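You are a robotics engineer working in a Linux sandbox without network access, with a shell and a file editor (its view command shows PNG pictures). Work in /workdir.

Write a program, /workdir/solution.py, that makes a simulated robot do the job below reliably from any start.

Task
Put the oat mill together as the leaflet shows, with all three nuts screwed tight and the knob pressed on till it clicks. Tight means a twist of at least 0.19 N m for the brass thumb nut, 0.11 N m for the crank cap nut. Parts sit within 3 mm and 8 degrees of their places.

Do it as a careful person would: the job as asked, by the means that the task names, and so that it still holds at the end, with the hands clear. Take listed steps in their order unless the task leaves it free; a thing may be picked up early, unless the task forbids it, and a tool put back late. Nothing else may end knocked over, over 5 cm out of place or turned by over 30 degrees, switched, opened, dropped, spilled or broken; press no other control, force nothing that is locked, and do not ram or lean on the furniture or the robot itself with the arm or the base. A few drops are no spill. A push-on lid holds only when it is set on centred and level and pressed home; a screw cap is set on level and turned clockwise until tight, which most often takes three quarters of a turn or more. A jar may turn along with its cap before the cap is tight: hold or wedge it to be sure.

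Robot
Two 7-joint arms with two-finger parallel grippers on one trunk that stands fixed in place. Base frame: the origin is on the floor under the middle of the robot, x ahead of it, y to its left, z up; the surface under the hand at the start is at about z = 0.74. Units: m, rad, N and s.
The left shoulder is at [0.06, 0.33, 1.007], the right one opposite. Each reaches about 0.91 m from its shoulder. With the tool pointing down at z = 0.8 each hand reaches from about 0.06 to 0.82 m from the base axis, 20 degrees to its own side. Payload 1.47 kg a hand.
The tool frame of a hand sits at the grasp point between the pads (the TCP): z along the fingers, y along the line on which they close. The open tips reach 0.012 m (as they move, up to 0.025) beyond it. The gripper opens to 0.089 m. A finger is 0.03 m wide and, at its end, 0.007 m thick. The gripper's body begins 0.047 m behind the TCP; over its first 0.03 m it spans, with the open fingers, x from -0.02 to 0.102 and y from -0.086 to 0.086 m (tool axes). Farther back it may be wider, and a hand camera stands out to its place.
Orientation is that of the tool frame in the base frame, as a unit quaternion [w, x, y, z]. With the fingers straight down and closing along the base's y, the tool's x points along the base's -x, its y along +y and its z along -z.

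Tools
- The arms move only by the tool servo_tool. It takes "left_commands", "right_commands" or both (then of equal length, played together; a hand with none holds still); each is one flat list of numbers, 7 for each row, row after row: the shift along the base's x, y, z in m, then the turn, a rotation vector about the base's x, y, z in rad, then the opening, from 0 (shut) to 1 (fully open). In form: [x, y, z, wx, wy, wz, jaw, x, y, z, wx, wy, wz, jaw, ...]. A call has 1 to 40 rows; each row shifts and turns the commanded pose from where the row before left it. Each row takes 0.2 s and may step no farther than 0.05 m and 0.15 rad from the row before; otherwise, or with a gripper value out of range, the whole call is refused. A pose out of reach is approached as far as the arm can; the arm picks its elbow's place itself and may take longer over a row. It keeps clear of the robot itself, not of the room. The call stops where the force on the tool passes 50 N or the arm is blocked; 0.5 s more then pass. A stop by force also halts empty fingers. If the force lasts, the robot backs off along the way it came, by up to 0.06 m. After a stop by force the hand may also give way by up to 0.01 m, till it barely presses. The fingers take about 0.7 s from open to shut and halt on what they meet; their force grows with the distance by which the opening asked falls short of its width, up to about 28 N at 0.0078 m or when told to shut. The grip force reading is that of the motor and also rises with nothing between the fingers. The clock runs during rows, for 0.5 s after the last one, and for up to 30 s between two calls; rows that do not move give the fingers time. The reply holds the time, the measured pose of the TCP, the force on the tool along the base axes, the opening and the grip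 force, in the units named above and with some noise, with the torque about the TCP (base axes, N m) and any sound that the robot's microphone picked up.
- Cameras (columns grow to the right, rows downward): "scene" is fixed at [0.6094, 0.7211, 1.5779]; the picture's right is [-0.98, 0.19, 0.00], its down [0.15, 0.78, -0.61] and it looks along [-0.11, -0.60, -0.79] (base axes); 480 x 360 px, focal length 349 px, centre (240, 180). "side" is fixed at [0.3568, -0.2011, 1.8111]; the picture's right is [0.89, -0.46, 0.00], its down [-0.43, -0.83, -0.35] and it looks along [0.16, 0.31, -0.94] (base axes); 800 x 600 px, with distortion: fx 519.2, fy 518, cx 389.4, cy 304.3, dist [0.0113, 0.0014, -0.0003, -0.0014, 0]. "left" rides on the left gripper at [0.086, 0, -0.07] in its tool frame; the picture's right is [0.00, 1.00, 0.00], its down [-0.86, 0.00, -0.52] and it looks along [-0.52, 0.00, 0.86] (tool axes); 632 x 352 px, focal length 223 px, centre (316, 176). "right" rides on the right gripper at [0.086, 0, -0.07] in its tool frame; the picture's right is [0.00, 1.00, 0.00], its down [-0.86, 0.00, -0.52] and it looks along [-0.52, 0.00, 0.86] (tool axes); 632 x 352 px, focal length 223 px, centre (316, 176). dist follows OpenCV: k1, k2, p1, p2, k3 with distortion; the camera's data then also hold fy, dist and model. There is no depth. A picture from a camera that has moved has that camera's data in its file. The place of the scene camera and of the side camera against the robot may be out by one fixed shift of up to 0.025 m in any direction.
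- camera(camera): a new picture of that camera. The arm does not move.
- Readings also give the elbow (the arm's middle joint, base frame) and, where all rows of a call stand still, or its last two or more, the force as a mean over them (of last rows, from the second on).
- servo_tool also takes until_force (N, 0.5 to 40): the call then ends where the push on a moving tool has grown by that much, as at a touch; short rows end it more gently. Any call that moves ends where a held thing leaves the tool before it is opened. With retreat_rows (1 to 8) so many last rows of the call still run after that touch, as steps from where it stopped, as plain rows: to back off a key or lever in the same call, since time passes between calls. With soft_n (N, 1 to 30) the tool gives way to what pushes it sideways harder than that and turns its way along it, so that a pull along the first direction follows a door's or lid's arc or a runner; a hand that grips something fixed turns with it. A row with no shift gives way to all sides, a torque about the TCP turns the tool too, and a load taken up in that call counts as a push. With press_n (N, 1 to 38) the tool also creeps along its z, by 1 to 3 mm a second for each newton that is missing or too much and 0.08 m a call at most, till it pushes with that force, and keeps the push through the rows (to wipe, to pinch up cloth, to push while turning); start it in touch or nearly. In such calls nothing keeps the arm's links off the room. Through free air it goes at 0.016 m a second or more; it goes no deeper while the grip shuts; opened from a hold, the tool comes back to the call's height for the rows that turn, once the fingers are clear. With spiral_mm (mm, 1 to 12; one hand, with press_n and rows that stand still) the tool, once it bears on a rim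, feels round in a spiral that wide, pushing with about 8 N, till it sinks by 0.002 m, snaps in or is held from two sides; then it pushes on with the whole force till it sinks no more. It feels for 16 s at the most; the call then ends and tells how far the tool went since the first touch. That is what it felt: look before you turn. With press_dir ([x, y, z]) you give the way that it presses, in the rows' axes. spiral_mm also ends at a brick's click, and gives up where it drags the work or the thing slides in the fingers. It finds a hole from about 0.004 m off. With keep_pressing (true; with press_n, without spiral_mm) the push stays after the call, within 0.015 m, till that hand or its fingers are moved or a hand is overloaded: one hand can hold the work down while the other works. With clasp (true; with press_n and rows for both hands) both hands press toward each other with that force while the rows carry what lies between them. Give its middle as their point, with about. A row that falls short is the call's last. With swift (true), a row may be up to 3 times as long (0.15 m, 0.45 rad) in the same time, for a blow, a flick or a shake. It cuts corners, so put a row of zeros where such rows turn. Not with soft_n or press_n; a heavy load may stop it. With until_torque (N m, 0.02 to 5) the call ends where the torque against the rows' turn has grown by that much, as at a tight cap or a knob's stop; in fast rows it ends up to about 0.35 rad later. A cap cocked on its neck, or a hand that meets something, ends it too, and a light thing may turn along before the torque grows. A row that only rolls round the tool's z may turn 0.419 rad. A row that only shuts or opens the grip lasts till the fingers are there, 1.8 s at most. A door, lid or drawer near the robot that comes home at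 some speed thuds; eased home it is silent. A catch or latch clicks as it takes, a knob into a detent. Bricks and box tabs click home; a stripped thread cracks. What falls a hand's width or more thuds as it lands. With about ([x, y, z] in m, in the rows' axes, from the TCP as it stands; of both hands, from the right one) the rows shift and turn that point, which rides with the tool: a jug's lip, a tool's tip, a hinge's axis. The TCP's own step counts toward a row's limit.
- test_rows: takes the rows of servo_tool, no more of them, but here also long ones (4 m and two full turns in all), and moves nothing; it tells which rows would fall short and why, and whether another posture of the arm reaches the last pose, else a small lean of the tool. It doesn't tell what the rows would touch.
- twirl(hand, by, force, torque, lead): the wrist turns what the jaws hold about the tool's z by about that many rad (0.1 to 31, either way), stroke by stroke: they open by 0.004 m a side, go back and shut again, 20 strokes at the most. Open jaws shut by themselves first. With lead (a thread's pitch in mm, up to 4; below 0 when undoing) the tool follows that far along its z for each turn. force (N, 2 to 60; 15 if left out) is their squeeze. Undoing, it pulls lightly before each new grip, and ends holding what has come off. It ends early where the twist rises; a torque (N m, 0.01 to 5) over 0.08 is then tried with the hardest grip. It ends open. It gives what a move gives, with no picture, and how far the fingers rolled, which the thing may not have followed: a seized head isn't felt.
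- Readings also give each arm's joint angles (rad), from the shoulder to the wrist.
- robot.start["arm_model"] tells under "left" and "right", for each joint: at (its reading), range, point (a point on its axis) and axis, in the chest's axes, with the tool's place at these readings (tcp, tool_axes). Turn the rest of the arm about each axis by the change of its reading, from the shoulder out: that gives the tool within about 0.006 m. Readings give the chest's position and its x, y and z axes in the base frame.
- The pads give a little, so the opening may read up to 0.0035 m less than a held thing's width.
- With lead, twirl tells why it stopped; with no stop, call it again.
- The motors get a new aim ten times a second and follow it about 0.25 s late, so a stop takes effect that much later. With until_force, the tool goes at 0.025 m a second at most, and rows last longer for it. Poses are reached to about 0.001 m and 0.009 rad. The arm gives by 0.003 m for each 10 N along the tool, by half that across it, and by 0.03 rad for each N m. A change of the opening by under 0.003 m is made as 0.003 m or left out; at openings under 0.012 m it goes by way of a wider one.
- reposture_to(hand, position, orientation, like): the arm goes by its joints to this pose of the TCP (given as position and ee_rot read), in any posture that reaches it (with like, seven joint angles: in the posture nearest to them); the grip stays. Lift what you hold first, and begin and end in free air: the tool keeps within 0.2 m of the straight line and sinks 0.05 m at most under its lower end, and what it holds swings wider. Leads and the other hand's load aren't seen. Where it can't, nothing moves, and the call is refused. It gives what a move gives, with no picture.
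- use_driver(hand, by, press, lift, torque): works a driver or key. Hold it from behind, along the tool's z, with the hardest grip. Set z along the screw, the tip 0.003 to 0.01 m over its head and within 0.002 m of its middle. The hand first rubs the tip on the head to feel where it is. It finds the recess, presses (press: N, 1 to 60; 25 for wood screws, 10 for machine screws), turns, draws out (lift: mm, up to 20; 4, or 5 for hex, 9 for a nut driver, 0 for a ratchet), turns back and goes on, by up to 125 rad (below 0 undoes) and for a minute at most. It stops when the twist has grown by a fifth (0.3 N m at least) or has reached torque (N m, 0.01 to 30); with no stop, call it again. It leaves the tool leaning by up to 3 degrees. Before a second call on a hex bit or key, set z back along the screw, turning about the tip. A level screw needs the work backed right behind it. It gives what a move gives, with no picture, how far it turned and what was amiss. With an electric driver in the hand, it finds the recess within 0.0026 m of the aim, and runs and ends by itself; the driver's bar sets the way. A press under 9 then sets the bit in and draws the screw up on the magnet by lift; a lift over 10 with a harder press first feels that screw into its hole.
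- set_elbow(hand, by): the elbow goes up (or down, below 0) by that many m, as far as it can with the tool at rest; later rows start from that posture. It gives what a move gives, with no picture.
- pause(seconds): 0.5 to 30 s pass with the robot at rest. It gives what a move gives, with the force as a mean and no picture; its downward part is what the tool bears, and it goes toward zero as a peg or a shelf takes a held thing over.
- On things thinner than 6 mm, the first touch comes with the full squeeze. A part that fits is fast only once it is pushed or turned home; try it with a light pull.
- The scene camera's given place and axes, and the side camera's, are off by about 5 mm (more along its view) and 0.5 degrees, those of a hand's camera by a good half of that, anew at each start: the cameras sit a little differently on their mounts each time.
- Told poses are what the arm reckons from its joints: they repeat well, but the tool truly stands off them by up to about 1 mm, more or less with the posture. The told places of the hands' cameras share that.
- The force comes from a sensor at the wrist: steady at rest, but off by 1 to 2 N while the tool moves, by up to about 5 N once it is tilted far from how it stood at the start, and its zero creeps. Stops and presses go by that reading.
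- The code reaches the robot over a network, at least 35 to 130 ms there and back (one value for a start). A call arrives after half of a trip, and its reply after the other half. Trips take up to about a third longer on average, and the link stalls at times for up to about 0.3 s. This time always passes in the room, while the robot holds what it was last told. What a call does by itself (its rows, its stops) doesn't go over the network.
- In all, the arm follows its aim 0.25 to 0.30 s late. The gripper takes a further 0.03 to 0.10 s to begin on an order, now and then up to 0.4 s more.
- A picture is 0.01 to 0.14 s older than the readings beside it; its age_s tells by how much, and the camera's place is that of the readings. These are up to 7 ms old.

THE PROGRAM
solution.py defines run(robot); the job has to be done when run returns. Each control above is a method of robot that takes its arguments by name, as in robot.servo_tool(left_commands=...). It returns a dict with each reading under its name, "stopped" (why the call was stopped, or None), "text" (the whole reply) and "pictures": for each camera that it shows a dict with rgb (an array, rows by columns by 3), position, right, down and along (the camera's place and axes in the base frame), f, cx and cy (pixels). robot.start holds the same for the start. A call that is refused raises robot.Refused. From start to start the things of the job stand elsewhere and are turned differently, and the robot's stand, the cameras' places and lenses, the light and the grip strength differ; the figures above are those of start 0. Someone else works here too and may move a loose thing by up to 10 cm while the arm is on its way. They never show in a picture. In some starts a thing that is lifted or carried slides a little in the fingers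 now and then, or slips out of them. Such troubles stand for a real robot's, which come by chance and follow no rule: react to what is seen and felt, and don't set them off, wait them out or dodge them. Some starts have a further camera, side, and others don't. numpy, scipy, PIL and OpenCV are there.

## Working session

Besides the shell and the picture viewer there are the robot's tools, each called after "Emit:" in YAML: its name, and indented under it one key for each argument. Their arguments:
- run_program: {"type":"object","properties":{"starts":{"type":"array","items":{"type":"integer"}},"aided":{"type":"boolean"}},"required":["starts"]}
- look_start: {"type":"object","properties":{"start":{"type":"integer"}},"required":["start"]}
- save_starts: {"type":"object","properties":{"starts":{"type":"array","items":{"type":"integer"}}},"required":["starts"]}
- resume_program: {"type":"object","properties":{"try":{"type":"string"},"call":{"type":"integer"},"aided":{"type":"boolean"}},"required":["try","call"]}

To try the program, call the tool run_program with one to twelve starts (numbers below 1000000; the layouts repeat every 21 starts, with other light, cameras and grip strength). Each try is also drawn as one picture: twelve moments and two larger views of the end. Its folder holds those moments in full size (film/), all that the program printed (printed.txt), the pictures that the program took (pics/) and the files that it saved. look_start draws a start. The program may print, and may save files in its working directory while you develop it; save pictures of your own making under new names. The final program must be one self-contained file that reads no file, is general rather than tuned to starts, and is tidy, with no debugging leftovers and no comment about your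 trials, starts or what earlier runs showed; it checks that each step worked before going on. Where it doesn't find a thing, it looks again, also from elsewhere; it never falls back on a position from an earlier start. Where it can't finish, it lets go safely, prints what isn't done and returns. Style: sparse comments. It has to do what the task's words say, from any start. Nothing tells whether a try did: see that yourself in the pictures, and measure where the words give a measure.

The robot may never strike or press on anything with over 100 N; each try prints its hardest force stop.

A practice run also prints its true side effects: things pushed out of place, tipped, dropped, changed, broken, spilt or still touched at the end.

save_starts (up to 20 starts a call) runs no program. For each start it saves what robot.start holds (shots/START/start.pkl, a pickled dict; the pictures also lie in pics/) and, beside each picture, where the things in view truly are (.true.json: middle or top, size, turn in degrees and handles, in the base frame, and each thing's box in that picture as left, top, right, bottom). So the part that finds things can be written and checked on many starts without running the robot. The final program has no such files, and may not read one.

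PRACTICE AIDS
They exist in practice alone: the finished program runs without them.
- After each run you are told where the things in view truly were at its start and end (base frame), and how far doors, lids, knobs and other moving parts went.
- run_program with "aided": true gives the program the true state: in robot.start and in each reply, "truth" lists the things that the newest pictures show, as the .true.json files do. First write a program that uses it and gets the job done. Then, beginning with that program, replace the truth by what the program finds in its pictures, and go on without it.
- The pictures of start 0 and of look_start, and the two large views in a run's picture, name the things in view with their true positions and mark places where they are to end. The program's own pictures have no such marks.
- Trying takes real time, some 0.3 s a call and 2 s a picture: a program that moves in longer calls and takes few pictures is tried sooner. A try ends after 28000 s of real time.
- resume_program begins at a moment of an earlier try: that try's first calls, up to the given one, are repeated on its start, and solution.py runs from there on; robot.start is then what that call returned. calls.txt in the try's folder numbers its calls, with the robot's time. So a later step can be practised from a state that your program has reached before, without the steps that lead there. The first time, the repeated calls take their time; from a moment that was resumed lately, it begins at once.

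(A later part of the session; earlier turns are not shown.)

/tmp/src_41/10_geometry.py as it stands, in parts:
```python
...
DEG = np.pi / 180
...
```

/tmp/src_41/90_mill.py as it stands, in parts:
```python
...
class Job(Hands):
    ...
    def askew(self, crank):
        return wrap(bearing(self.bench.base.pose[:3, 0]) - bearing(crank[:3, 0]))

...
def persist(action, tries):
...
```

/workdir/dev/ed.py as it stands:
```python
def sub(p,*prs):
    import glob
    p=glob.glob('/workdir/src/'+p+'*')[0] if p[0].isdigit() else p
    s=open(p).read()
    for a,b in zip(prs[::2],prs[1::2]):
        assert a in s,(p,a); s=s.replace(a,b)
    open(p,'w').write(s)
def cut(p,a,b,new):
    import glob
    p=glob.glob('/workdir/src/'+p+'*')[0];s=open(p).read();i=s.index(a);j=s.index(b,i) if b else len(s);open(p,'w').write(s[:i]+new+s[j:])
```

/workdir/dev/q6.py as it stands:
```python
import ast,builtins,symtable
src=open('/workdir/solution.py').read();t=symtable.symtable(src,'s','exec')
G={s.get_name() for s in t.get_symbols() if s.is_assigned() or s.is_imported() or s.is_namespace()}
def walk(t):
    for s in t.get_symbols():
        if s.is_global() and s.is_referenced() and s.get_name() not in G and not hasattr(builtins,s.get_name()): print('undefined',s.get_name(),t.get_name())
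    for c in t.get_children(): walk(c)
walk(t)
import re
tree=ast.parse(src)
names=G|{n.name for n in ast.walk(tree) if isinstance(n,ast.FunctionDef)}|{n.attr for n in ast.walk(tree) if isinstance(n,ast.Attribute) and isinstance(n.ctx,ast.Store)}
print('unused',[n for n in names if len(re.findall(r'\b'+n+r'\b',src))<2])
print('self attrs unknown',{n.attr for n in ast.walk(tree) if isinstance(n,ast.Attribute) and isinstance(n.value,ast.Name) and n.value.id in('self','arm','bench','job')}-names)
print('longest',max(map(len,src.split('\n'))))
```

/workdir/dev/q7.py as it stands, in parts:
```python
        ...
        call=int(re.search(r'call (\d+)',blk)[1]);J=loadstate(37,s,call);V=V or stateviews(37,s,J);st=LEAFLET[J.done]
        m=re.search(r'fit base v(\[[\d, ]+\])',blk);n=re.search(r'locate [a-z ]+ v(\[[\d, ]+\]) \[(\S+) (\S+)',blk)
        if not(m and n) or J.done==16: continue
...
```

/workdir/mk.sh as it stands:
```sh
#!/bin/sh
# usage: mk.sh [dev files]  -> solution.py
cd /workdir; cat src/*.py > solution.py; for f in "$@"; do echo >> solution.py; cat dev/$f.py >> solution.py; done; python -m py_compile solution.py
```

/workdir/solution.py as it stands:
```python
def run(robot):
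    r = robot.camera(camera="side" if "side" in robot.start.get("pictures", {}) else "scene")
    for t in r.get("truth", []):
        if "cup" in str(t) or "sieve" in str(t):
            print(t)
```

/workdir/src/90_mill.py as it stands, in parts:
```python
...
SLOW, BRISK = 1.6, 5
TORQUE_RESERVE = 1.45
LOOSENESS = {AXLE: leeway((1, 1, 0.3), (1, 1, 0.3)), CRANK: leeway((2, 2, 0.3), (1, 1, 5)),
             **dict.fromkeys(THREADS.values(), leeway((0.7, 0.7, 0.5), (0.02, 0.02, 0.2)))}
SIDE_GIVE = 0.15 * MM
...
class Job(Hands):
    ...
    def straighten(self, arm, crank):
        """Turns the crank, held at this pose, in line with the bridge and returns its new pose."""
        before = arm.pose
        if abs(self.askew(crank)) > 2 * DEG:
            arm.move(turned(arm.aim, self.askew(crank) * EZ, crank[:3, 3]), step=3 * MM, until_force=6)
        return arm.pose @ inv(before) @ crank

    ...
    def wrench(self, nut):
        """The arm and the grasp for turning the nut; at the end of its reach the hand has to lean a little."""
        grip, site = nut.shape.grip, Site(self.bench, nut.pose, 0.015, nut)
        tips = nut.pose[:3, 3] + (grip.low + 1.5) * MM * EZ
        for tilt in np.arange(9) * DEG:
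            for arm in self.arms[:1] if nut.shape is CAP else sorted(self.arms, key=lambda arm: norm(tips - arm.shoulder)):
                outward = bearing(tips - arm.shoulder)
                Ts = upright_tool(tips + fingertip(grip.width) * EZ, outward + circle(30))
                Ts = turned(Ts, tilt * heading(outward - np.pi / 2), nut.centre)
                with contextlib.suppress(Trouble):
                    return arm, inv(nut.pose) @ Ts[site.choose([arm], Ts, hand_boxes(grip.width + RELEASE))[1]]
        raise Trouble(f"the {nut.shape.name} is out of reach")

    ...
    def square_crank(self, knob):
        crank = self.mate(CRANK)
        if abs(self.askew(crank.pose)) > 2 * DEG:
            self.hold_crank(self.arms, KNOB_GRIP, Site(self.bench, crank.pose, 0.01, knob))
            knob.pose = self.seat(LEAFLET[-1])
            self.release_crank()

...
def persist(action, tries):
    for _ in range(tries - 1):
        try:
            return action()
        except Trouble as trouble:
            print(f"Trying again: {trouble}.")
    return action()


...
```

```bash
cd /workdir; ./mk.sh </dev/null; wc -l solution.py; ls runs/040_start155 | grep -v state; for d in runs/039_* runs/040_*; do echo $d $(awk '/STEP 16/{f=1} f' $d/log.txt | grep "locate crank\|fit base" | sed -E 's/.*(locate crank|fit base).*yaw ([-0-9.]+).*/\1 \2/; s/locate crank/C/; s/fit base/B/' | uniq | tr '\n' ' '); done
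```

```text
2368 solution.py
calls.txt
film
film.png
fits.pkl
log.txt
pics
printed.txt
solution.py
views.pkl
runs/039_start135 B -90.3 C -95.3 B -90.6 C -94.9 B -90.5 C -95.5 C -95.4 C -96.5 C -96.6
runs/039_start137 B -90.1 C -88.9 B -90.0 C -89.0 B -90.1 C -88.7 C -88.5
runs/039_start138 B -89.8 C -88.1 B -90.1 B -82.9 C -88.1 C -89.0 B -89.7 C -88.7 C -88.8
runs/039_start140 B -89.9 C -90.0 B -91.2 B -116.0 C -90.7 C -91.4 B -89.9 C -90.6
runs/039_start141 B -90.2 C -90.5 B -90.5 C -90.3 C -90.2 B -90.1 C -90.7
runs/039_start143 B -90.5 C -92.0 B -90.2 C -92.0 B -90.5 C -93.0 C -95.1
runs/039_start144 B -90.1 C -91.1 C -91.2 B -90.1 C -90.3 C -90.5 B -90.1 C -90.2 B -90.1 C -89.9 C -90.1 B -90.2 C -90.3 C -89.9 B -90.2 C -90.4 C -90.1 B -90.2 C -90.4 C -89.9 B -90.1 C -90.5 C -90.0 B -90.2 C -90.1 C -90.3
runs/039_start145 B -90.1 C -90.7 B -90.2 C -90.7 B -90.0 C -92.7 C -92.6 C -92.9
runs/039_start147 B -89.7 C -91.2 B -89.7 C -91.3 C -91.4 B -89.7 C -90.0
runs/039_start149 B -90.3 C -89.2 C -89.3 B -90.2 C -89.2 C -90.1 B -90.2 C -90.6
runs/040_start148 B -90.1 C -91.6 C -91.8 B -90.3 B -92.5 C -92.4 C -92.5 B -90.0 C -92.9 C -93.8 C -93.7
runs/040_start150 B -90.0 C -91.4 B -90.0 B -72.0 C -91.0 B -90.1 C -91.1
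runs/040_start151 B -90.1 C -91.5 C -91.7 B -90.6 C -90.9 C -91.9 B -90.1 C -91.5 C -91.9
runs/040_start152 B -90.1 C -91.2 B -90.1 C -90.7 C -90.6 B -90.1 C -92.0 B -89.9 C -91.4 C -91.3 B -90.2 C -93.9 C -94.0 C -91.4 C -91.1
runs/040_start153 B -90.0 C -92.2 B -90.1 B -122.3 C -92.7 C -91.4 B -90.1 C -90.6
runs/040_start154 B -89.7 C -88.2 B -90.0 C -88.4 C -88.5 B -89.9 C -88.2 C -88.1 B -89.8 C -88.8
runs/040_start155 B -90.2 C -91.3 C -91.6 B -90.8 B -95.2 C -91.7 C -92.0 B -90.4 C -92.1
runs/040_start157 B -90.2 C -93.2 B -90.1 C -92.8 B -90.1 C -92.4 C -92.8 C -92.9
runs/040_start160
runs/040_start163 B -90.0 C -92.3 B -89.8 C -93.2 B -90.0 C -93.0 C -93.7 C -93.9
runs/040_start165 B -90.1 C -89.6 C -90.2 B -90.8 C -90.4 C -88.6 B -90.1 C -87.2 C -87.3 C -88.1
runs/040_start167 B -90.1 C -84.6 C -84.4 B -89.9 C -84.6 C -84.7 B -89.9 C -85.1 C -85.2 C -87.5 C -87.8
```

```bash
cd /workdir/dev; cat > e47.py <<'E'
from ed import *
sub('90','abs(self.askew(crank)) > 2 * DEG','abs(self.askew(crank)) > IN_LINE','abs(self.askew(crank.pose)) > 2 * DEG','abs(self.askew(crank.pose)) > IN_LINE',
'TORQUE_RESERVE = 1.45\n','TORQUE_RESERVE = 1.45\nIN_LINE = 1.3 * DEG\n')
E
PYTHONPATH=. python e47.py; cd ..; ./mk.sh </dev/null; cat src/10_geometry.py; sed -n 60,230p src/20_shapes.py
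```

```text
"""Assembles the oat mill: finds the parts with the hand cameras and fits them in the leaflet's order."""
import collections
import contextlib
import copy
import functools
import itertools

import cv2
import numpy as np
from scipy import ndimage
from scipy.optimize import least_squares
from scipy.spatial import cKDTree
from scipy.spatial.transform import Rotation

MM = 1e-3
DEG = np.pi / 180
EX, EY, EZ = np.eye(3)
DOWN = np.diag([-1.0, 1.0, -1.0])
inv = np.linalg.inv


class Trouble(Exception):
    """A step did not work out; it may be tried again."""


class Refusal(Trouble):
    """A move cannot be made."""


class Stuck(Trouble):
    """A part will go no farther down."""


# Geometry

def rot(vector):
    return Rotation.from_rotvec(np.array(vector, float)).as_matrix()


def rotvec(R):
    return Rotation.from_matrix(np.array(R[..., :3, :3])).as_rotvec()


def frame(p=(0, 0, 0), R=np.eye(3)):
    p, R = np.asarray(p, float), np.asarray(R)
    T = np.zeros(np.broadcast_shapes(p.shape[:-1], R.shape[:-2]) + (4, 4))
    T[..., :3, :3], T[..., :3, 3], T[..., 3, 3] = R[..., :3, :3], p, 1
    return T


def spin(angle):
    return frame(R=rot(np.multiply.outer(angle, EZ)))


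def apply(T, points):
    return np.asarray(points) @ T[:3, :3].T + T[:3, 3]


def apply_all(Ts, points):
    return points @ Ts[:, :3, :3].transpose(0, 2, 1) + Ts[:, None, :3, 3]


def shifted(T, by):
    return frame(T[..., :3, 3] + by, T)


def turned(T, vector, about):
    R = rot(vector)
    return frame(about - R @ about, R) @ T


def norm(v):
    return np.linalg.norm(v, axis=-1)


def unit(v):
    return v / np.maximum(norm(v), 1e-12)[..., None]


def dot(a, b):
    return (a * b).sum(-1)


def wrap(angle, period=2 * np.pi):
    return (angle + period / 2) % period - period / 2


def circle(step):
    return np.arange(0, 360, step) * DEG


def heading(angle):
    return np.stack([np.cos(angle), np.sin(angle), np.zeros_like(angle)], -1)


def bearing(v):
    return np.arctan2(v[..., 1], v[..., 0])


def swing(a, b):
    """Rotation vector of the shortest turn from direction a to direction b."""
    axis = np.cross(a, b)
    return unit(axis) * np.arctan2(norm(axis), dot(a, b))[..., None]


def lean(T):
    return np.arccos(np.clip(T[..., 2, 2], -1, 1))


def is_near(A, B, distance):
    return norm((A - B)[:3, 3]) + 0.05 * norm(rotvec(A @ inv(B))) < distance


def line(A, B, step):
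    """Poses along the straight way from A to B, without A."""
    shift, turn = (B - A)[:3, 3], rotvec(B @ inv(A))
    count = int(np.ceil(max(norm(shift) / step, norm(turn) / min(0.12, 15 * step), 1)))
    share = np.arange(1, count + 1)[:, None] / count
    return frame(A[:3, 3] + share * shift, rot(share * turn) @ A[:3, :3])


def polyline(poses, step):
    legs = [line(A, B, step) for A, B in zip(poses, poses[1:]) if not is_near(A, B, 0.1 * MM)]
    return np.concatenate([[poses[0]], *legs])
        return self.outline.holds(x, y) & (z >= self.low - 0.01) & (z <= self.high + 0.01)

    def creases(self, step):
        at, along = self.outline.walk(step)
        for z in (self.low, self.high):
            yield np.c_[at, np.full(len(at), z), along, np.zeros(len(at))]
        for x, y in self.outline.corners[self.outline.sharp]:
            yield np.array([[x, y, z, 0, 0, 1] for z in spread(self.low, self.high, step)])

    def flanks(self, step):
        return np.zeros((0, 5))


def tube(inner, outer, low, high, **options):
    return Lathe([(inner, low), (outer, low), (outer, high), (inner, high)], **options)


def block(x0, x1, half, low, high, **options):
    return Prism([(x0, -half), (x1, -half), (x1, half), (x0, half)], low, high, **options)


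def rounded(x0, x1, half, radius, low, high):
    y = half - radius
    centres = [(x1 - radius, y), (x0 + radius, y), (x0 + radius, -y), (x1 - radius, -y)]
    arcs = [centre + radius * heading((k + np.linspace(0, 1, 7)) * np.pi / 2)[:, :2] for k, centre in enumerate(centres)]
    return Prism(np.concatenate(arcs), low, high)


def hexagon(across_flats, low, high, **options):
    return Prism(across_flats / 3 ** 0.5 * heading(np.arange(30, 360, 60) * DEG)[:, :2], low, high, **options)


class Shape:
    """A part: its edges to match against pictures and its bulk for hiding and clearance."""

    def __init__(self, name, pieces, grip=None, period=0, step=1.2, opaque=True):
        self.name, self.pieces, self.grip, self.opaque = name, pieces, grip, opaque
        self.period, self.step = period * DEG, step * MM
        creases = np.concatenate([edge for piece in pieces for edge in piece.creases(step)])
        around = np.array([self.holds(*(creases[:, :3] + d).T) for d in itertools.product((-0.3, 0.3), repeat=3)])
        creases = creases[around.any(0) & ~around.all(0)]
        self.creases, self.tangents = creases[:, :3] * MM, creases[:, 3:]
        self.flanks = np.concatenate([piece.flanks(step) for piece in pieces])
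        self.box = np.array([self.creases.min(0), self.creases.max(0)])
        self.box[1, 2] = max(piece.high for piece in pieces) * MM
        self.centre, self.height = self.box.mean(0), self.box[1, 2]
        self.long = self.box[1, 0] > 2 * self.box[1, 1]
        self.radius = norm(self.creases - self.centre).max()
        self.cell = self.step / 3
        self.origin = self.box[0] - 2 * self.cell
        axes = [np.arange(low, high + 3 * self.cell, self.cell) for low, high in zip(self.origin, self.box[1])]
        solid = self.holds(*[axis / MM for axis in np.ix_(*axes)])
        self.core = ndimage.minimum_filter(solid, 2, origin=-1)
        skin = np.argwhere(solid & ~ndimage.binary_erosion(solid)) * self.cell + self.origin
        self.skin = np.r_[thin_out(self.creases, 2 * MM), thin_out(skin, max(4, step) * MM)]
        ways = unit(np.random.default_rng(0).normal(size=(300, 3)))
        self.hull = thin_out(self.skin[(ways @ self.skin.T).argmax(1)], self.radius / 8)
        self.bulk = thin_out(np.argwhere(ndimage.binary_erosion(solid)) * self.cell + self.origin, self.radius / 4)

    def holds(self, x, y, z):
        inside = False
        for piece in self.pieces:
            inside = inside & ~piece.holds(x, y, z) if piece.cut else inside | piece.holds(x, y, z)
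        return inside

    def hides(self, points, eye):
        rays = unit(eye - points)
        near, far = ray_spans(points, rays, self.box[None])
        near, far = np.maximum(near[:, 0], 1.5 * self.cell), far[:, 0]
        hidden = (far > near) & self.opaque
        if hidden.any():
            depth = near[hidden, None] + np.arange(0, (far - near).max(), 2 * self.cell)
            cells = np.int32((points[hidden, None] + depth[..., None] * rays[hidden, None] - self.origin) / self.cell)
            index = np.ravel_multi_index(cells.transpose(2, 0, 1), self.core.shape, mode="clip")
            hidden[hidden] = self.core.ravel()[index].any(1)
        return hidden

    def edges(self, eye):
        """Points and tangents of the creases and outlines that are seen from eye."""
        x, r, z, dr, dz = self.flanks.T
        cosine = (r + dr / dz * (eye[2] - z)) / np.hypot(eye[0] - x, eye[1])
        x, r, z, dr, dz, cosine = np.tile(np.c_[self.flanks, cosine][abs(cosine) < 1], (2, 1)).T
        out = heading(np.arctan2(eye[1], eye[0] - x) + np.arccos(cosine) * np.repeat([1, -1], len(x) // 2))
        points = np.r_[self.creases, r[:, None] * out + np.c_[x, 0 * x, z]]
        tangents = np.r_[self.tangents, dr[:, None] * out + dz[:, None] * EZ]
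        seen = ~self.hides(points + np.r_[0 * self.creases, out * self.cell], eye)
        return points[seen], tangents[seen]


def thin_out(points, cell):
    points = points[np.random.default_rng(0).permutation(len(points))]
    keys = np.floor(points / cell) @ [1, 1e4, 1e8]
    return points[np.unique(keys, return_index=True)[1]]


def ray_spans(starts, rays, boxes):
    """Where each ray enters and leaves each box."""
    scale = 1 / np.where(rays == 0, 1e-12, rays)[:, None]
    a, b = (boxes[:, 0] - starts[:, None]) * scale, (boxes[:, 1] - starts[:, None]) * scale
    return np.minimum(a, b).max(2), np.maximum(a, b).min(2)


class Grip:
    """Where the pads may bear on a part: all round it, or on flats that face the given bearings."""

    def __init__(self, width, low, high, flats=(), offsets=(0,), at=np.eye(4)):
        self.width, self.low, self.high, self.flat, self.offsets = width * MM, low, high, bool(flats), offsets
        self.frame = at
        self.yaws = (np.array(flats or range(0, 360, 10)) - 90) * DEG


ROD_X, PIN_X = 66, 75
SIDES = (90, 270)
ROD_HOLES = [tube(0, 3.6, 0, 12, x=x, cut=True) for x in (-ROD_X, ROD_X)]
RODS = [Lathe([(0, 19), (3, 19), (2.8, 168), (0, 168)], x=x) for x in (-ROD_X, ROD_X)]

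BOARD = Shape("board", [block(-360, 360, 160, -9, 0)], period=180, step=6)
PEG = Shape("peg", [tube(0, 2.5, 0, 16)])
HOLDER = Shape("axle holder", [tube(3.3, 14, 0, 12)])
REST = Shape("crank rest", [block(-7, 7, 20, 0, 20)], period=180, step=2)
FIXTURES = [(HOLDER, 165, 95), (REST, 242, -95)] + [(PEG, -150 - 55 * k, 95) for k in range(4)]
CARD = Shape("leaflet", [Prism([(0, 0), (154, 0), (154, 267)], -214, 214)], period=360, step=12, opaque=False)

BASE = Shape("base", [rounded(-95, 95, 50, 12, 0, 19), tube(28.5, 32, 19, 22), *RODS], period=180, step=3)
THREADS = {x: Shape(f"thread at {x}", [tube(0, 2.8, 155, 168, x=rod) for rod in (-ROD_X, ROD_X) if x in (rod, 0)], period=180, step=0.6)
           for x in (-ROD_X, 0, ROD_X)}
CUP = Shape("flour cup", [Lathe([(0, 0), (27, 0), (27, 37), (24.5, 37), (24.5, 2), (0, 2)])],
            Grip(54, 8, 37), step=2)
SIEVE = Shape("flour sieve", [Lathe([(0, 0), (23, 0), (23, 6), (27, 6), (27, 18), (24.4, 18), (20.4, 7), (20.4, 1), (0, 1)])],
              Grip(54, 6, 18), step=2)
POST = Shape("spacer post", [tube(3.6, 9, 0, 56)], Grip(18, 10, 56))
DECK = Shape("burr deck", [tube(23, 27, 12, 20), block(-28, 28, 4.2, 12, 20, cut=True), block(-82, 82, 28, 0, 12),
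                           tube(0, 17.5, 0, 12, cut=True), block(-1.5, 1.5, 18, 8, 12), tube(0, 7, 0, 12),
                           tube(0, 3.3, 0, 12, cut=True), *ROD_HOLES],
             Grip(56, 0, 12, SIDES, (0, -14, 14, -28, 28)), 180, 2)
AXLE = Shape("axle", [tube(0, 3, 0, 12), tube(0, 7, 12, 15), hexagon(8, 15, 101.5), tube(0, 2.6, 101.5, 113)],
             Grip(8, 60, 101, range(0, 360, 60)), 60, 1.5)
CONE = Shape("cone burr", [Lathe([(0, 0), (14, 0), (14, 3), (9.3, 16), (8.8, 17), (8.8, 28), (0, 28)]),
                           hexagon(8.6, 0, 28, cut=True)], Grip(17.6, 17, 28), 60, 1)
RING = Shape("ring burr", [block(-27, 27, 3, 0, 6), tube(0, 21.8, 0, 21.8),
                           Lathe([(0, 0), (15.8, 0), (14.7, 21.8), (0, 21.8)], cut=True)],
             Grip(43.2, 6, 21, [11.25 + 22.5 * k for k in range(16)]), 180)
HOPPER = Shape("hopper", [tube(22.6, 26.4, 0, 15.6), Lathe([(22.6, 16.2), (26.4, 16.2), (28.5, 42), (25.8, 42)])],
               Grip(57, 28, 42), step=2, opaque=False)
BRIDGE = Shape("bridge", [block(-82, 82, 12, 0, 12), tube(0, 8.5, 0, 12), tube(0, 5.2, 0, 12, cut=True), *ROD_HOLES],
               Grip(24, 0, 12, SIDES, (0, -14, 14, -28, 28, -42, 42)), 180, 2)
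NUT = Shape("thumb nut", [Lathe([(3, 0), (6, 0), (6, 5.5), (12.7, 6.2), (12.9, 11), (12.6, 16), (3, 16)])],
            Grip(26, 6, 15.5))
CRANK = Shape("crank", [tube(0, 9, 0, 24), rounded(3, 81, 6, 5.9, 20, 24), tube(0, 2.5, 24, 40, x=PIN_X),
                        hexagon(8.6, 0, 24, cut=True)], Grip(18, 0, 24, SIDES), 360)
CAP = Shape("cap nut", [Lathe([(3, 0), (12, 0), (12, 12.6), (8.5, 16), (4.5, 17.5), (0, 18), (0, 12), (3, 12)])],
            Grip(24, 0, 12))
KNOB = Shape("knob", [Lathe([(2.7, 0), (10.5, 0), (10.5, 17.5), (12.3, 22.5), (13, 29.5), (7, 34), (0, 34), (0, 16), (2.7, 16)])],
             Grip(26, 22, 32))
PIN_GRIP = Grip(5, 25, 40, at=frame(PIN_X * MM * EX))
KNOB_GRIP = Grip(26, 46, 56, at=PIN_GRIP.frame)
REVERSIBLE = (POST, BRIDGE)
SLATS = (DECK, BRIDGE)


def reversed_pose(shape, T):
    return turned(T, np.pi * T[:3, 0], apply(T, shape.centre))
```

```bash
cd /workdir; cat src/30_view.py src/35_calibrate.py src/40_kin.py
```

```text
# Pictures

class Camera:
    """A hand camera: where it is said to sit on the tool, and how it truly sits against that."""

    def __init__(self):
        self.mounts = []
        self.error = np.eye(4)
        self.table_shade = np.float32([-0.03, 5.1, -0.17])
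        self.dazzled = False

    @property
    def mount(self):
        T = np.mean(self.mounts[:40], axis=0)
        return frame(T[:3, 3], rot(rotvec(T)))


def told_pose(picture):
    R = np.c_[picture["right"], picture["down"], picture["along"]]
    return frame(picture["position"], rot(rotvec(R)))


def pixels(picture, pose, points):
    lens = np.array([[picture["f"], 0, picture["cx"] - 0.5], [0, picture["f"], picture["cy"] - 0.5], [0, 0, 1]]) @ pose[:3, :3].T
    local = lens @ np.reshape(points, (-1, 3)).T - lens @ pose[:3, 3:]
    return np.where(local[2] > 1e-3, local[:2] / np.maximum(local[2], 1e-3), -1e3).T.reshape(np.shape(points)[:-1] + (2,))


def packed(values):
    """The values in hundredths, which take half the room; sample unpacks them."""
    return np.int16(np.round(100 * values))


def sample(image, at, method=cv2.INTER_LINEAR):
    if at.ndim == 2:
        return sample(image, at[None], method)[0] if len(at) else np.zeros((0,) + image.shape[2:])
    values = cv2.remap(image, np.ascontiguousarray(at, np.float32), None, method)
    return values * np.float32(0.01) if image.dtype == np.int16 else values


class View:
    def __init__(self, picture, camera, width, load=()):
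        self.picture, self.camera, self.width, self.load = picture, camera, width, load
        self.rgb = np.ascontiguousarray(picture["rgb"], np.uint8)
        self.told = told_pose(picture)
        self.tool = self.told @ inv(camera.mount)
        self.hand = hand_boxes(width)[:9] + np.array([[-1, 0, -1], [1, 0, 1]]) * MM

    @property
    def pose(self):
        return self.told @ self.camera.error

    @property
    def eye(self):
        return self.pose[:3, 3]

    def smooth(self):
        return packed(cv2.GaussianBlur(np.float32(self.rgb), (0, 0), 0.7))

    def grain(self):
        """Edge direction at each pixel as a doubled angle, near unit length where the edge is clear."""
        gx, gy = (cv2.Scharr(self.smooth, cv2.CV_32F, *d, scale=0.01 / 32) for d in ((1, 0), (0, 1)))
        xx, yy, xy = dot(gx, gx), dot(gy, gy), dot(gx, gy)
        energy = 0.5 * (xx + yy) + 0.5 * cv2.dilate(xx + yy, np.ones((3, 3))) + 20
        return packed(np.dstack([xx - yy, 2 * xy]) / energy[..., None])

    def soft_grain(self):
        return cv2.GaussianBlur(self.grain, (0, 0), 1.2)

    def free(self):
        """Mask of the pixels that the fingers leave free."""
        height, width = self.rgb.shape[:2]
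        shown = self.shows(self.eye + self.rays(np.mgrid[2:width:4, 2:height:4].T.reshape(-1, 2)))
        return cv2.resize(np.uint8(shown).reshape(len(range(2, height, 4)), -1), (width, height))

    def glare(self):
        return cv2.erode(np.uint8(self.rgb.min(2) > 240), np.ones((3, 3)))

    def from_tool(self):
        view = copy.copy(self)
        view.told, view.tool, view.load = self.camera.mount, np.eye(4), ()
        return view

    def pixels(self, points):
        return pixels(self.picture, self.pose, points)

    def rays(self, at):
        centre = self.picture["cx"] - 0.5, self.picture["cy"] - 0.5
        return unit(np.c_[at - centre, np.full(len(at), self.picture["f"])]) @ self.pose[:3, :3].T

    def shows(self, points):
        at = self.pixels(points)
        inside = ((at > 3) & (at < np.array(self.rgb.shape[1::-1]) - 4)).all(1)
        to_tool = inv(self.tool)
        local = apply(to_tool, points)
        near, far = ray_spans(local, unit(apply(to_tool, self.eye) - local), self.hand)
        return inside & ~(far > np.maximum(near, 0)).any(1)

    def edges(self, shape, T, others=()):
        """The shape's edges in this picture: points, pixels, normals, and pixel shift per point shift."""
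        pose = self.pose
        points, tangents = shape.edges(apply(inv(T), pose[:3, 3]))
        points, tangents = apply(T, points), tangents @ T[:3, :3].T
        seen = self.shows(points)
        for other in (*others, *self.load):
            back = inv(other.pose)
            seen &= ~other.shape.hides(apply(back, points), apply(back, pose[:3, 3]))
        across = np.cross(unit(points - pose[:3, 3]), tangents)
        seen &= norm(across) > 0.25
        points, across = points[seen], across[seen]
        normals = across @ pose[:3, :2]
        depth = (points - pose[:3, 3]) @ pose[:3, 2]
        return points, self.pixels(points), unit(normals), across * (self.picture["f"] / depth / norm(normals))[:, None]

    def offsets(self, at, normals, reach):
        """How far along each normal the likeliest edge in the picture lies, and how clear it is."""
        steps = np.arange(-np.ceil(reach) - 1.5, np.ceil(reach) + 1.6, 0.5)
        line = at[:, None] + steps[:, None] * normals[:, None]
        colours = sample(self.smooth, line, cv2.INTER_CUBIC)
        slope = norm(colours[:, 2:] - colours[:, :-2])
        before, here, after = slope[:, :-2], slope[:, 1:-1], slope[:, 2:]
        clear = dot(sample(self.grain, line[:, 2:-2]), doubled(normals)[:, None]).clip(0) * (here >= before) * (here > after)
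        best = np.argmax(clear * here ** 0.3 * np.exp(-(steps[2:-2] / reach) ** 2), axis=1)
        pick = np.arange(len(at)), best
        fine = 0.25 * (after - before)[pick] / np.maximum((2 * here - before - after)[pick], 1e-6)
        return steps[2:-2][best] + fine.clip(-0.25, 0.25), clear[pick] ** 2


def doubled(normals):
    x, y = normals.T
    return np.c_[x * x - y * y, 2 * x * y]


def balanced(normals, weights):
    """Weights for edges such that plain stripes, as of wood or a shadow, bear out nothing."""
    return weights * (1 - doubled(normals) @ np.average(doubled(normals), 0, weights))


class Thing:
    def __init__(self, shape, pose):
        self.shape, self.pose = shape, pose

    @property
    def centre(self):
        return apply(self.pose, self.shape.centre)

    @property
    def skin(self):
        return apply(self.pose, self.shape.skin)


class Tracing:
    """A shape's edges just as one picture shows them, to tell later whether it has shifted."""

    def __init__(self, shape, T, view):
        points, at, normals, gain = view.edges(shape, T)
        offsets, clear = view.offsets(at, normals, 1.5) if len(at) else np.zeros((2, 0))
        points = points + gain * (offsets / dot(gain, gain))[:, None]
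        self.centre = shape.centre
        self.points = apply(inv(T), points[clear > 0.2])
        self.tangents = unit(np.cross(gain, points - view.eye))[clear > 0.2] @ T[:3, :3]
        self.at_best = agreement(self, T, [view])

    def edges(self, eye):
        return self.points, self.tangents


def support(shape, T, views, others=()):
    """How many of the shape's edges the pictures bear out, and of how many; its outline counts for more than its creases."""
    found, count = 0, 20
    for view in views:
        _, at, normals, _ = view.edges(shape, T, others)
        if len(at):
            beyond = normals @ cv2.convexHull(np.ascontiguousarray(at, np.float32))[:, 0].T - dot(normals, at)[:, None]
            weights = balanced(normals, np.where(np.minimum(beyond.max(1), -beyond.min(1)) < 0.7, 3, 1))
            if view.camera.dazzled:
                weights *= 1 - 0.75 * sample(view.glare, at)
            found += weights @ dot(sample(view.grain, at), doubled(normals))
            count += weights.sum()
    return np.array([found, count])


def agreement(shape, T, views, others=()):
    return np.divide(*support(shape, T, views, others))


def leeway(shift, turn, axes=np.eye(3)):
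    """Stiffness of a pose that is known within shift (mm) and turn (degrees) along the given axes."""
    R = np.kron(np.eye(2), axes[:3, :3])
    return R @ np.diag(np.r_[np.ones(3) * shift * MM, np.ones(3) * turn * DEG] ** -2) @ R.T


def refine(shape, T, views, stiffness=leeway(10, 20), reaches=(4, 3, 2, 1.5, 1, 1), others=(), anchor=None, pivot=None):
    """Slides the pose until the shape's edges lie on those of the pictures."""
    anchor = T if anchor is None else anchor
    pivot = shape.centre if pivot is None else pivot
    for reach in reaches:
        centre = apply(T, pivot)
        rows = [np.zeros((0, 8))]
        for view in views:
            points, at, normals, gain = view.edges(shape, T, others)
            if len(points):
                rows.append(np.column_stack([gain, np.cross(points - centre, gain), *view.offsets(at, normals, reach)]))
        rows = np.concatenate(rows)
        J, offsets, clear = rows[:, :6], rows[:, 6], rows[:, 7]
        strayed = np.r_[centre - apply(anchor, pivot), rotvec(T @ inv(anchor))]
        step, scale = np.zeros(6), reach
        for _ in range(4):
            weighted = J.T * (clear / reach / (1 + ((offsets - J @ step) / scale) ** 2) ** 2)
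            step = np.linalg.solve(weighted @ J + stiffness, weighted @ offsets - stiffness @ strayed)
            scale = max(0.7 * scale, 0.6)
        T = shifted(turned(T, step[3:], centre), step[:3])
    return T


def features(view):
    """Directions in the camera's frame and unit descriptors of the picture's marked spots."""
    sift = cv2.SIFT_create(1500, contrastThreshold=0.015, enable_precise_upscale=True)
    keys, descriptors = sift.detectAndCompute(cv2.cvtColor(view.rgb, cv2.COLOR_RGB2GRAY), cv2.erode(view.free, np.ones((13, 13))))
    if not keys:
        return np.zeros((0, 3)), np.zeros((0, 128), np.float32)
    return view.rays(np.array([key.pt for key in keys])) @ view.pose[:3, :3], unit(np.sqrt(descriptors))


def matches(views, found, slack):
    """Pairs of features that look alike and whose rays miss each other by less than slack pixels."""
    pairs, rays = [], []
    for i, j in itertools.combinations([k for k, entry in enumerate(found) if len(entry[0]) > 2], 2):
        a, b = views[i].pose, views[j].pose
        if norm((b - a)[:3, 3]) < 0.02:
            continue
        u, v = found[i][0] @ a[:3, :3].T, found[j][0] @ b[:3, :3].T
        miss = np.float32(unit(np.cross((b - a)[:3, 3], u))) @ np.float32(v.T)
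        alike = np.where(abs(miss) < slack / views[i].picture["f"], found[i][1] @ found[j][1].T, 0)
        rows, best = np.arange(len(u)), alike.argmax(1)
        first, mutual = alike[rows, best], alike.argmax(0)[best] == rows
        alike[rows, best] = 0
        good = mutual & (first > 0.88) & (1 - first < 0.6 * (1 - alike.max(1)))
        pairs += [(i, j)] * good.sum()
        rays.append(np.stack([found[i][0][good], found[j][0][best[good]]], 1))
    return np.array(pairs), np.concatenate(rays)


def calibrate(views):
    """Finds how the camera truly sits, from the open fingers and from shared features; returns those as points."""
    camera, told = views[0].camera, np.array([view.told for view in views])
    camera.dazzled = np.mean([view.glare for view in views]) > 0.17
    found = [features(view) for view in views]
    blend = View(dict(views[0].picture, rgb=np.mean([view.rgb for view in views], 0)), camera, FULL_OPENING).from_tool()
    outline, tangents = finger_outline(FULL_OPENING)

    def error(x):
        return frame(x[:3] * MM, rot(x[3:] * DEG))

    def sights(x):
        T = (told @ error(x))[pairs]
        return T[:, 0, :3, 3], T[:, 1, :3, 3], *np.einsum("nkij,nkj->kni", T[..., :3, :3], rays)

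    def misses(x):
        a, b, u, v = sights(x)
        first, second = np.cross(b - a, u), np.cross(b - a, v)
        return views[0].picture["f"] * dot(first, v) / np.hypot(norm(first), norm(second))

    def residuals(x):
        return np.r_[misses(x), np.tile(dot(pixels(blend.picture, blend.told @ error(x), outline) - seen, normals), weight)]

    x = np.zeros(6)
    for slack, scale, weight in ((12, 1.5, 0), (6, 3, 40), (3, 0.5, 40), (2, 0.25, 40)):
        pairs, rays = matches(views, found, slack)
        if len(pairs) < 100:
            raise Trouble("the pictures have too little in common")
        at = blend.pixels(outline)
        normals = unit(blend.pixels(outline + MM * tangents) - at) @ [[0, 1], [-1, 0]]
        seen = at + normals * blend.offsets(at, normals, slack)[0][:, None]
        x = least_squares(residuals, x, loss="cauchy", f_scale=scale, x_scale=[1, 1, 1, 0.1, 0.1, 0.1]).x
        camera.error = error(x)
    a, b, u, v = sights(x)
    normal = np.cross(u, v)
    depth = dot(np.cross(b - a, v), normal) / np.maximum(dot(normal, normal), 1e-9)
    return (a + depth[:, None] * u)[(abs(misses(x)) < 0.4) & (norm(normal) > 0.2) & (depth > 0.05)]


# Arms

class Kinematics:
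    """Closed-form postures of one arm with its elbow up, worked out from the robot's own arm model."""

    def __init__(self, model, chest):
        T, points, axes = np.eye(4), [], []
        for point, axis, angle in zip(model["point"], model["axis"], model["at"]):
            points.append(apply(T, point))
            axes.append(T[:3, :3] @ axis)
            T = T @ turned(np.eye(4), -angle * unit(np.array(axis)), np.array(point))
        self.signs = np.sign(np.sum(axes, axis=1))
        self.limits = np.array(model["range"])
        self.shoulder = points[0] + chest
        self.upper, self.fore = points[3] - points[0], points[4] - points[3]
        self.hand = apply(T, model["tcp"]) - points[4]
        self.mount = np.round(T[:3, :3] @ np.array(model["tool_axes"]).T)

    def solve(self, T, swivel=0.0):
        """Joint angles for the tool poses T, and the reach that is left over."""
        R, z = T[:, :3, :3], T[:, :3, 2]
        heel = T[:, :3, 3] - self.hand[2] * z - self.shoulder
        a, b = norm(self.upper), norm(self.fore)
        straight = np.arccos(self.upper @ self.fore / (a * b))
        along = unit(heel * [1, 1, 0]) - 0.5 * EZ
        for _ in range(5):
            wrist = heel + self.hand[0] * unit(along - dot(along, z)[:, None] * z)
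            span, out = norm(wrist), unit(wrist)
            elbow = straight + np.arccos(np.clip((span ** 2 - a * a - b * b) / (2 * a * b), -1, 1))
            bend = rot(elbow[:, None] * EY)
            local = unit(self.upper + bend @ self.fore)
            side = unit(np.cross(EZ, out))
            side = side * np.cos(swivel) + np.cross(out, side) * np.sin(swivel)
            shoulder = (np.stack([out, side, np.cross(out, side)], 2)
                        @ np.stack([local, EY + 0 * local, np.cross(local, EY)], 1))
            along = (shoulder @ bend)[:, :, 2]
        first = self.euler(shoulder)
        flip = abs(first[:, 2]) > np.pi / 2
        first[flip] = wrap(first[flip] * [1, -1, 1] + [np.pi, 0, np.pi])
        last = self.euler((shoulder @ bend).transpose(0, 2, 1) @ R @ self.mount.T)
        return np.c_[first, elbow, last] * self.signs, a + b - span

    def links(self, joints):
        """Turns of the seven links, and the place of the wrist."""
        R = list(itertools.accumulate((rot(q[:, None] * axis) for q, axis in zip((joints * self.signs).T, [EZ, EY] * 4)), np.matmul))
        return R, self.shoulder + R[2] @ self.upper + R[3] @ self.fore

    def tool(self, joints):
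        R, wrist = self.links(joints)
        return frame(wrist + R[5] @ self.hand, R[6] @ self.mount)

    @staticmethod
    def euler(R):
        return np.c_[bearing(R[:, :, 2]), lean(R), np.arctan2(R[:, 2, 1], -R[:, 2, 0])]
```

```bash
cd /workdir/dev; cat > e48.py <<'E'
from ed import *
sub('10','''    """A part will go no farther down."""
''','''    """A part will go no farther down."""


MISHAPS = (Trouble, ArithmeticError, LookupError, ValueError, cv2.error)
''')
sub('90','''        except Trouble as trouble:
            print(f"Trying again''','''        except MISHAPS as trouble:
            print(f"Trying again''',
'''            with contextlib.suppress(Trouble):
                persist(job.make_way, 3)''','''            with contextlib.suppress(*MISHAPS):
                persist(job.make_way, 3)''',
'''    except Trouble as trouble:
        print(f"Stopped''','''    except MISHAPS as trouble:
        print(f"Stopped''',
'''        with contextlib.suppress(Trouble):
            persist(job.withdraw, 3)''','''        with contextlib.suppress(*MISHAPS):
            persist(job.withdraw, 3)''')
E
PYTHONPATH=. python e48.py; cd ..; ./mk.sh </dev/null; python dev/q6.py </dev/null; tail -26 solution.py; rm -rf /tmp/src_42; cp -r src /tmp/src_42; cp solution.py /tmp/clean_42.py; md5sum solution.py; df -h /workdir | tail -1
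```

```text
unused ['run']
self attrs unknown set()
longest 143
            self.park(arm)


def persist(action, tries):
    for _ in range(tries - 1):
        try:
            return action()
        except MISHAPS as trouble:
            print(f"Trying again: {trouble}.")
    return action()


def run(robot):
    job = Job(robot)
    try:
        persist(job.survey, 2)
        for count in range(1, len(LEAFLET) + 1):
            with contextlib.suppress(*MISHAPS):
                persist(job.make_way, 3)
            persist(functools.partial(job.assemble, count), 9)
        print("The mill is assembled.")
    except MISHAPS as trouble:
        print(f"Stopped: {trouble}. Not done: {', '.join(step.shape.name for step in LEAFLET[job.done:])}.")
    if job.bench:
        with contextlib.suppress(*MISHAPS):
            persist(job.withdraw, 3)
8d8dcd185a8406cf32431cddd8ffccc3  solution.py
/dev/vda        252G  5.1G   77G   7% /
```

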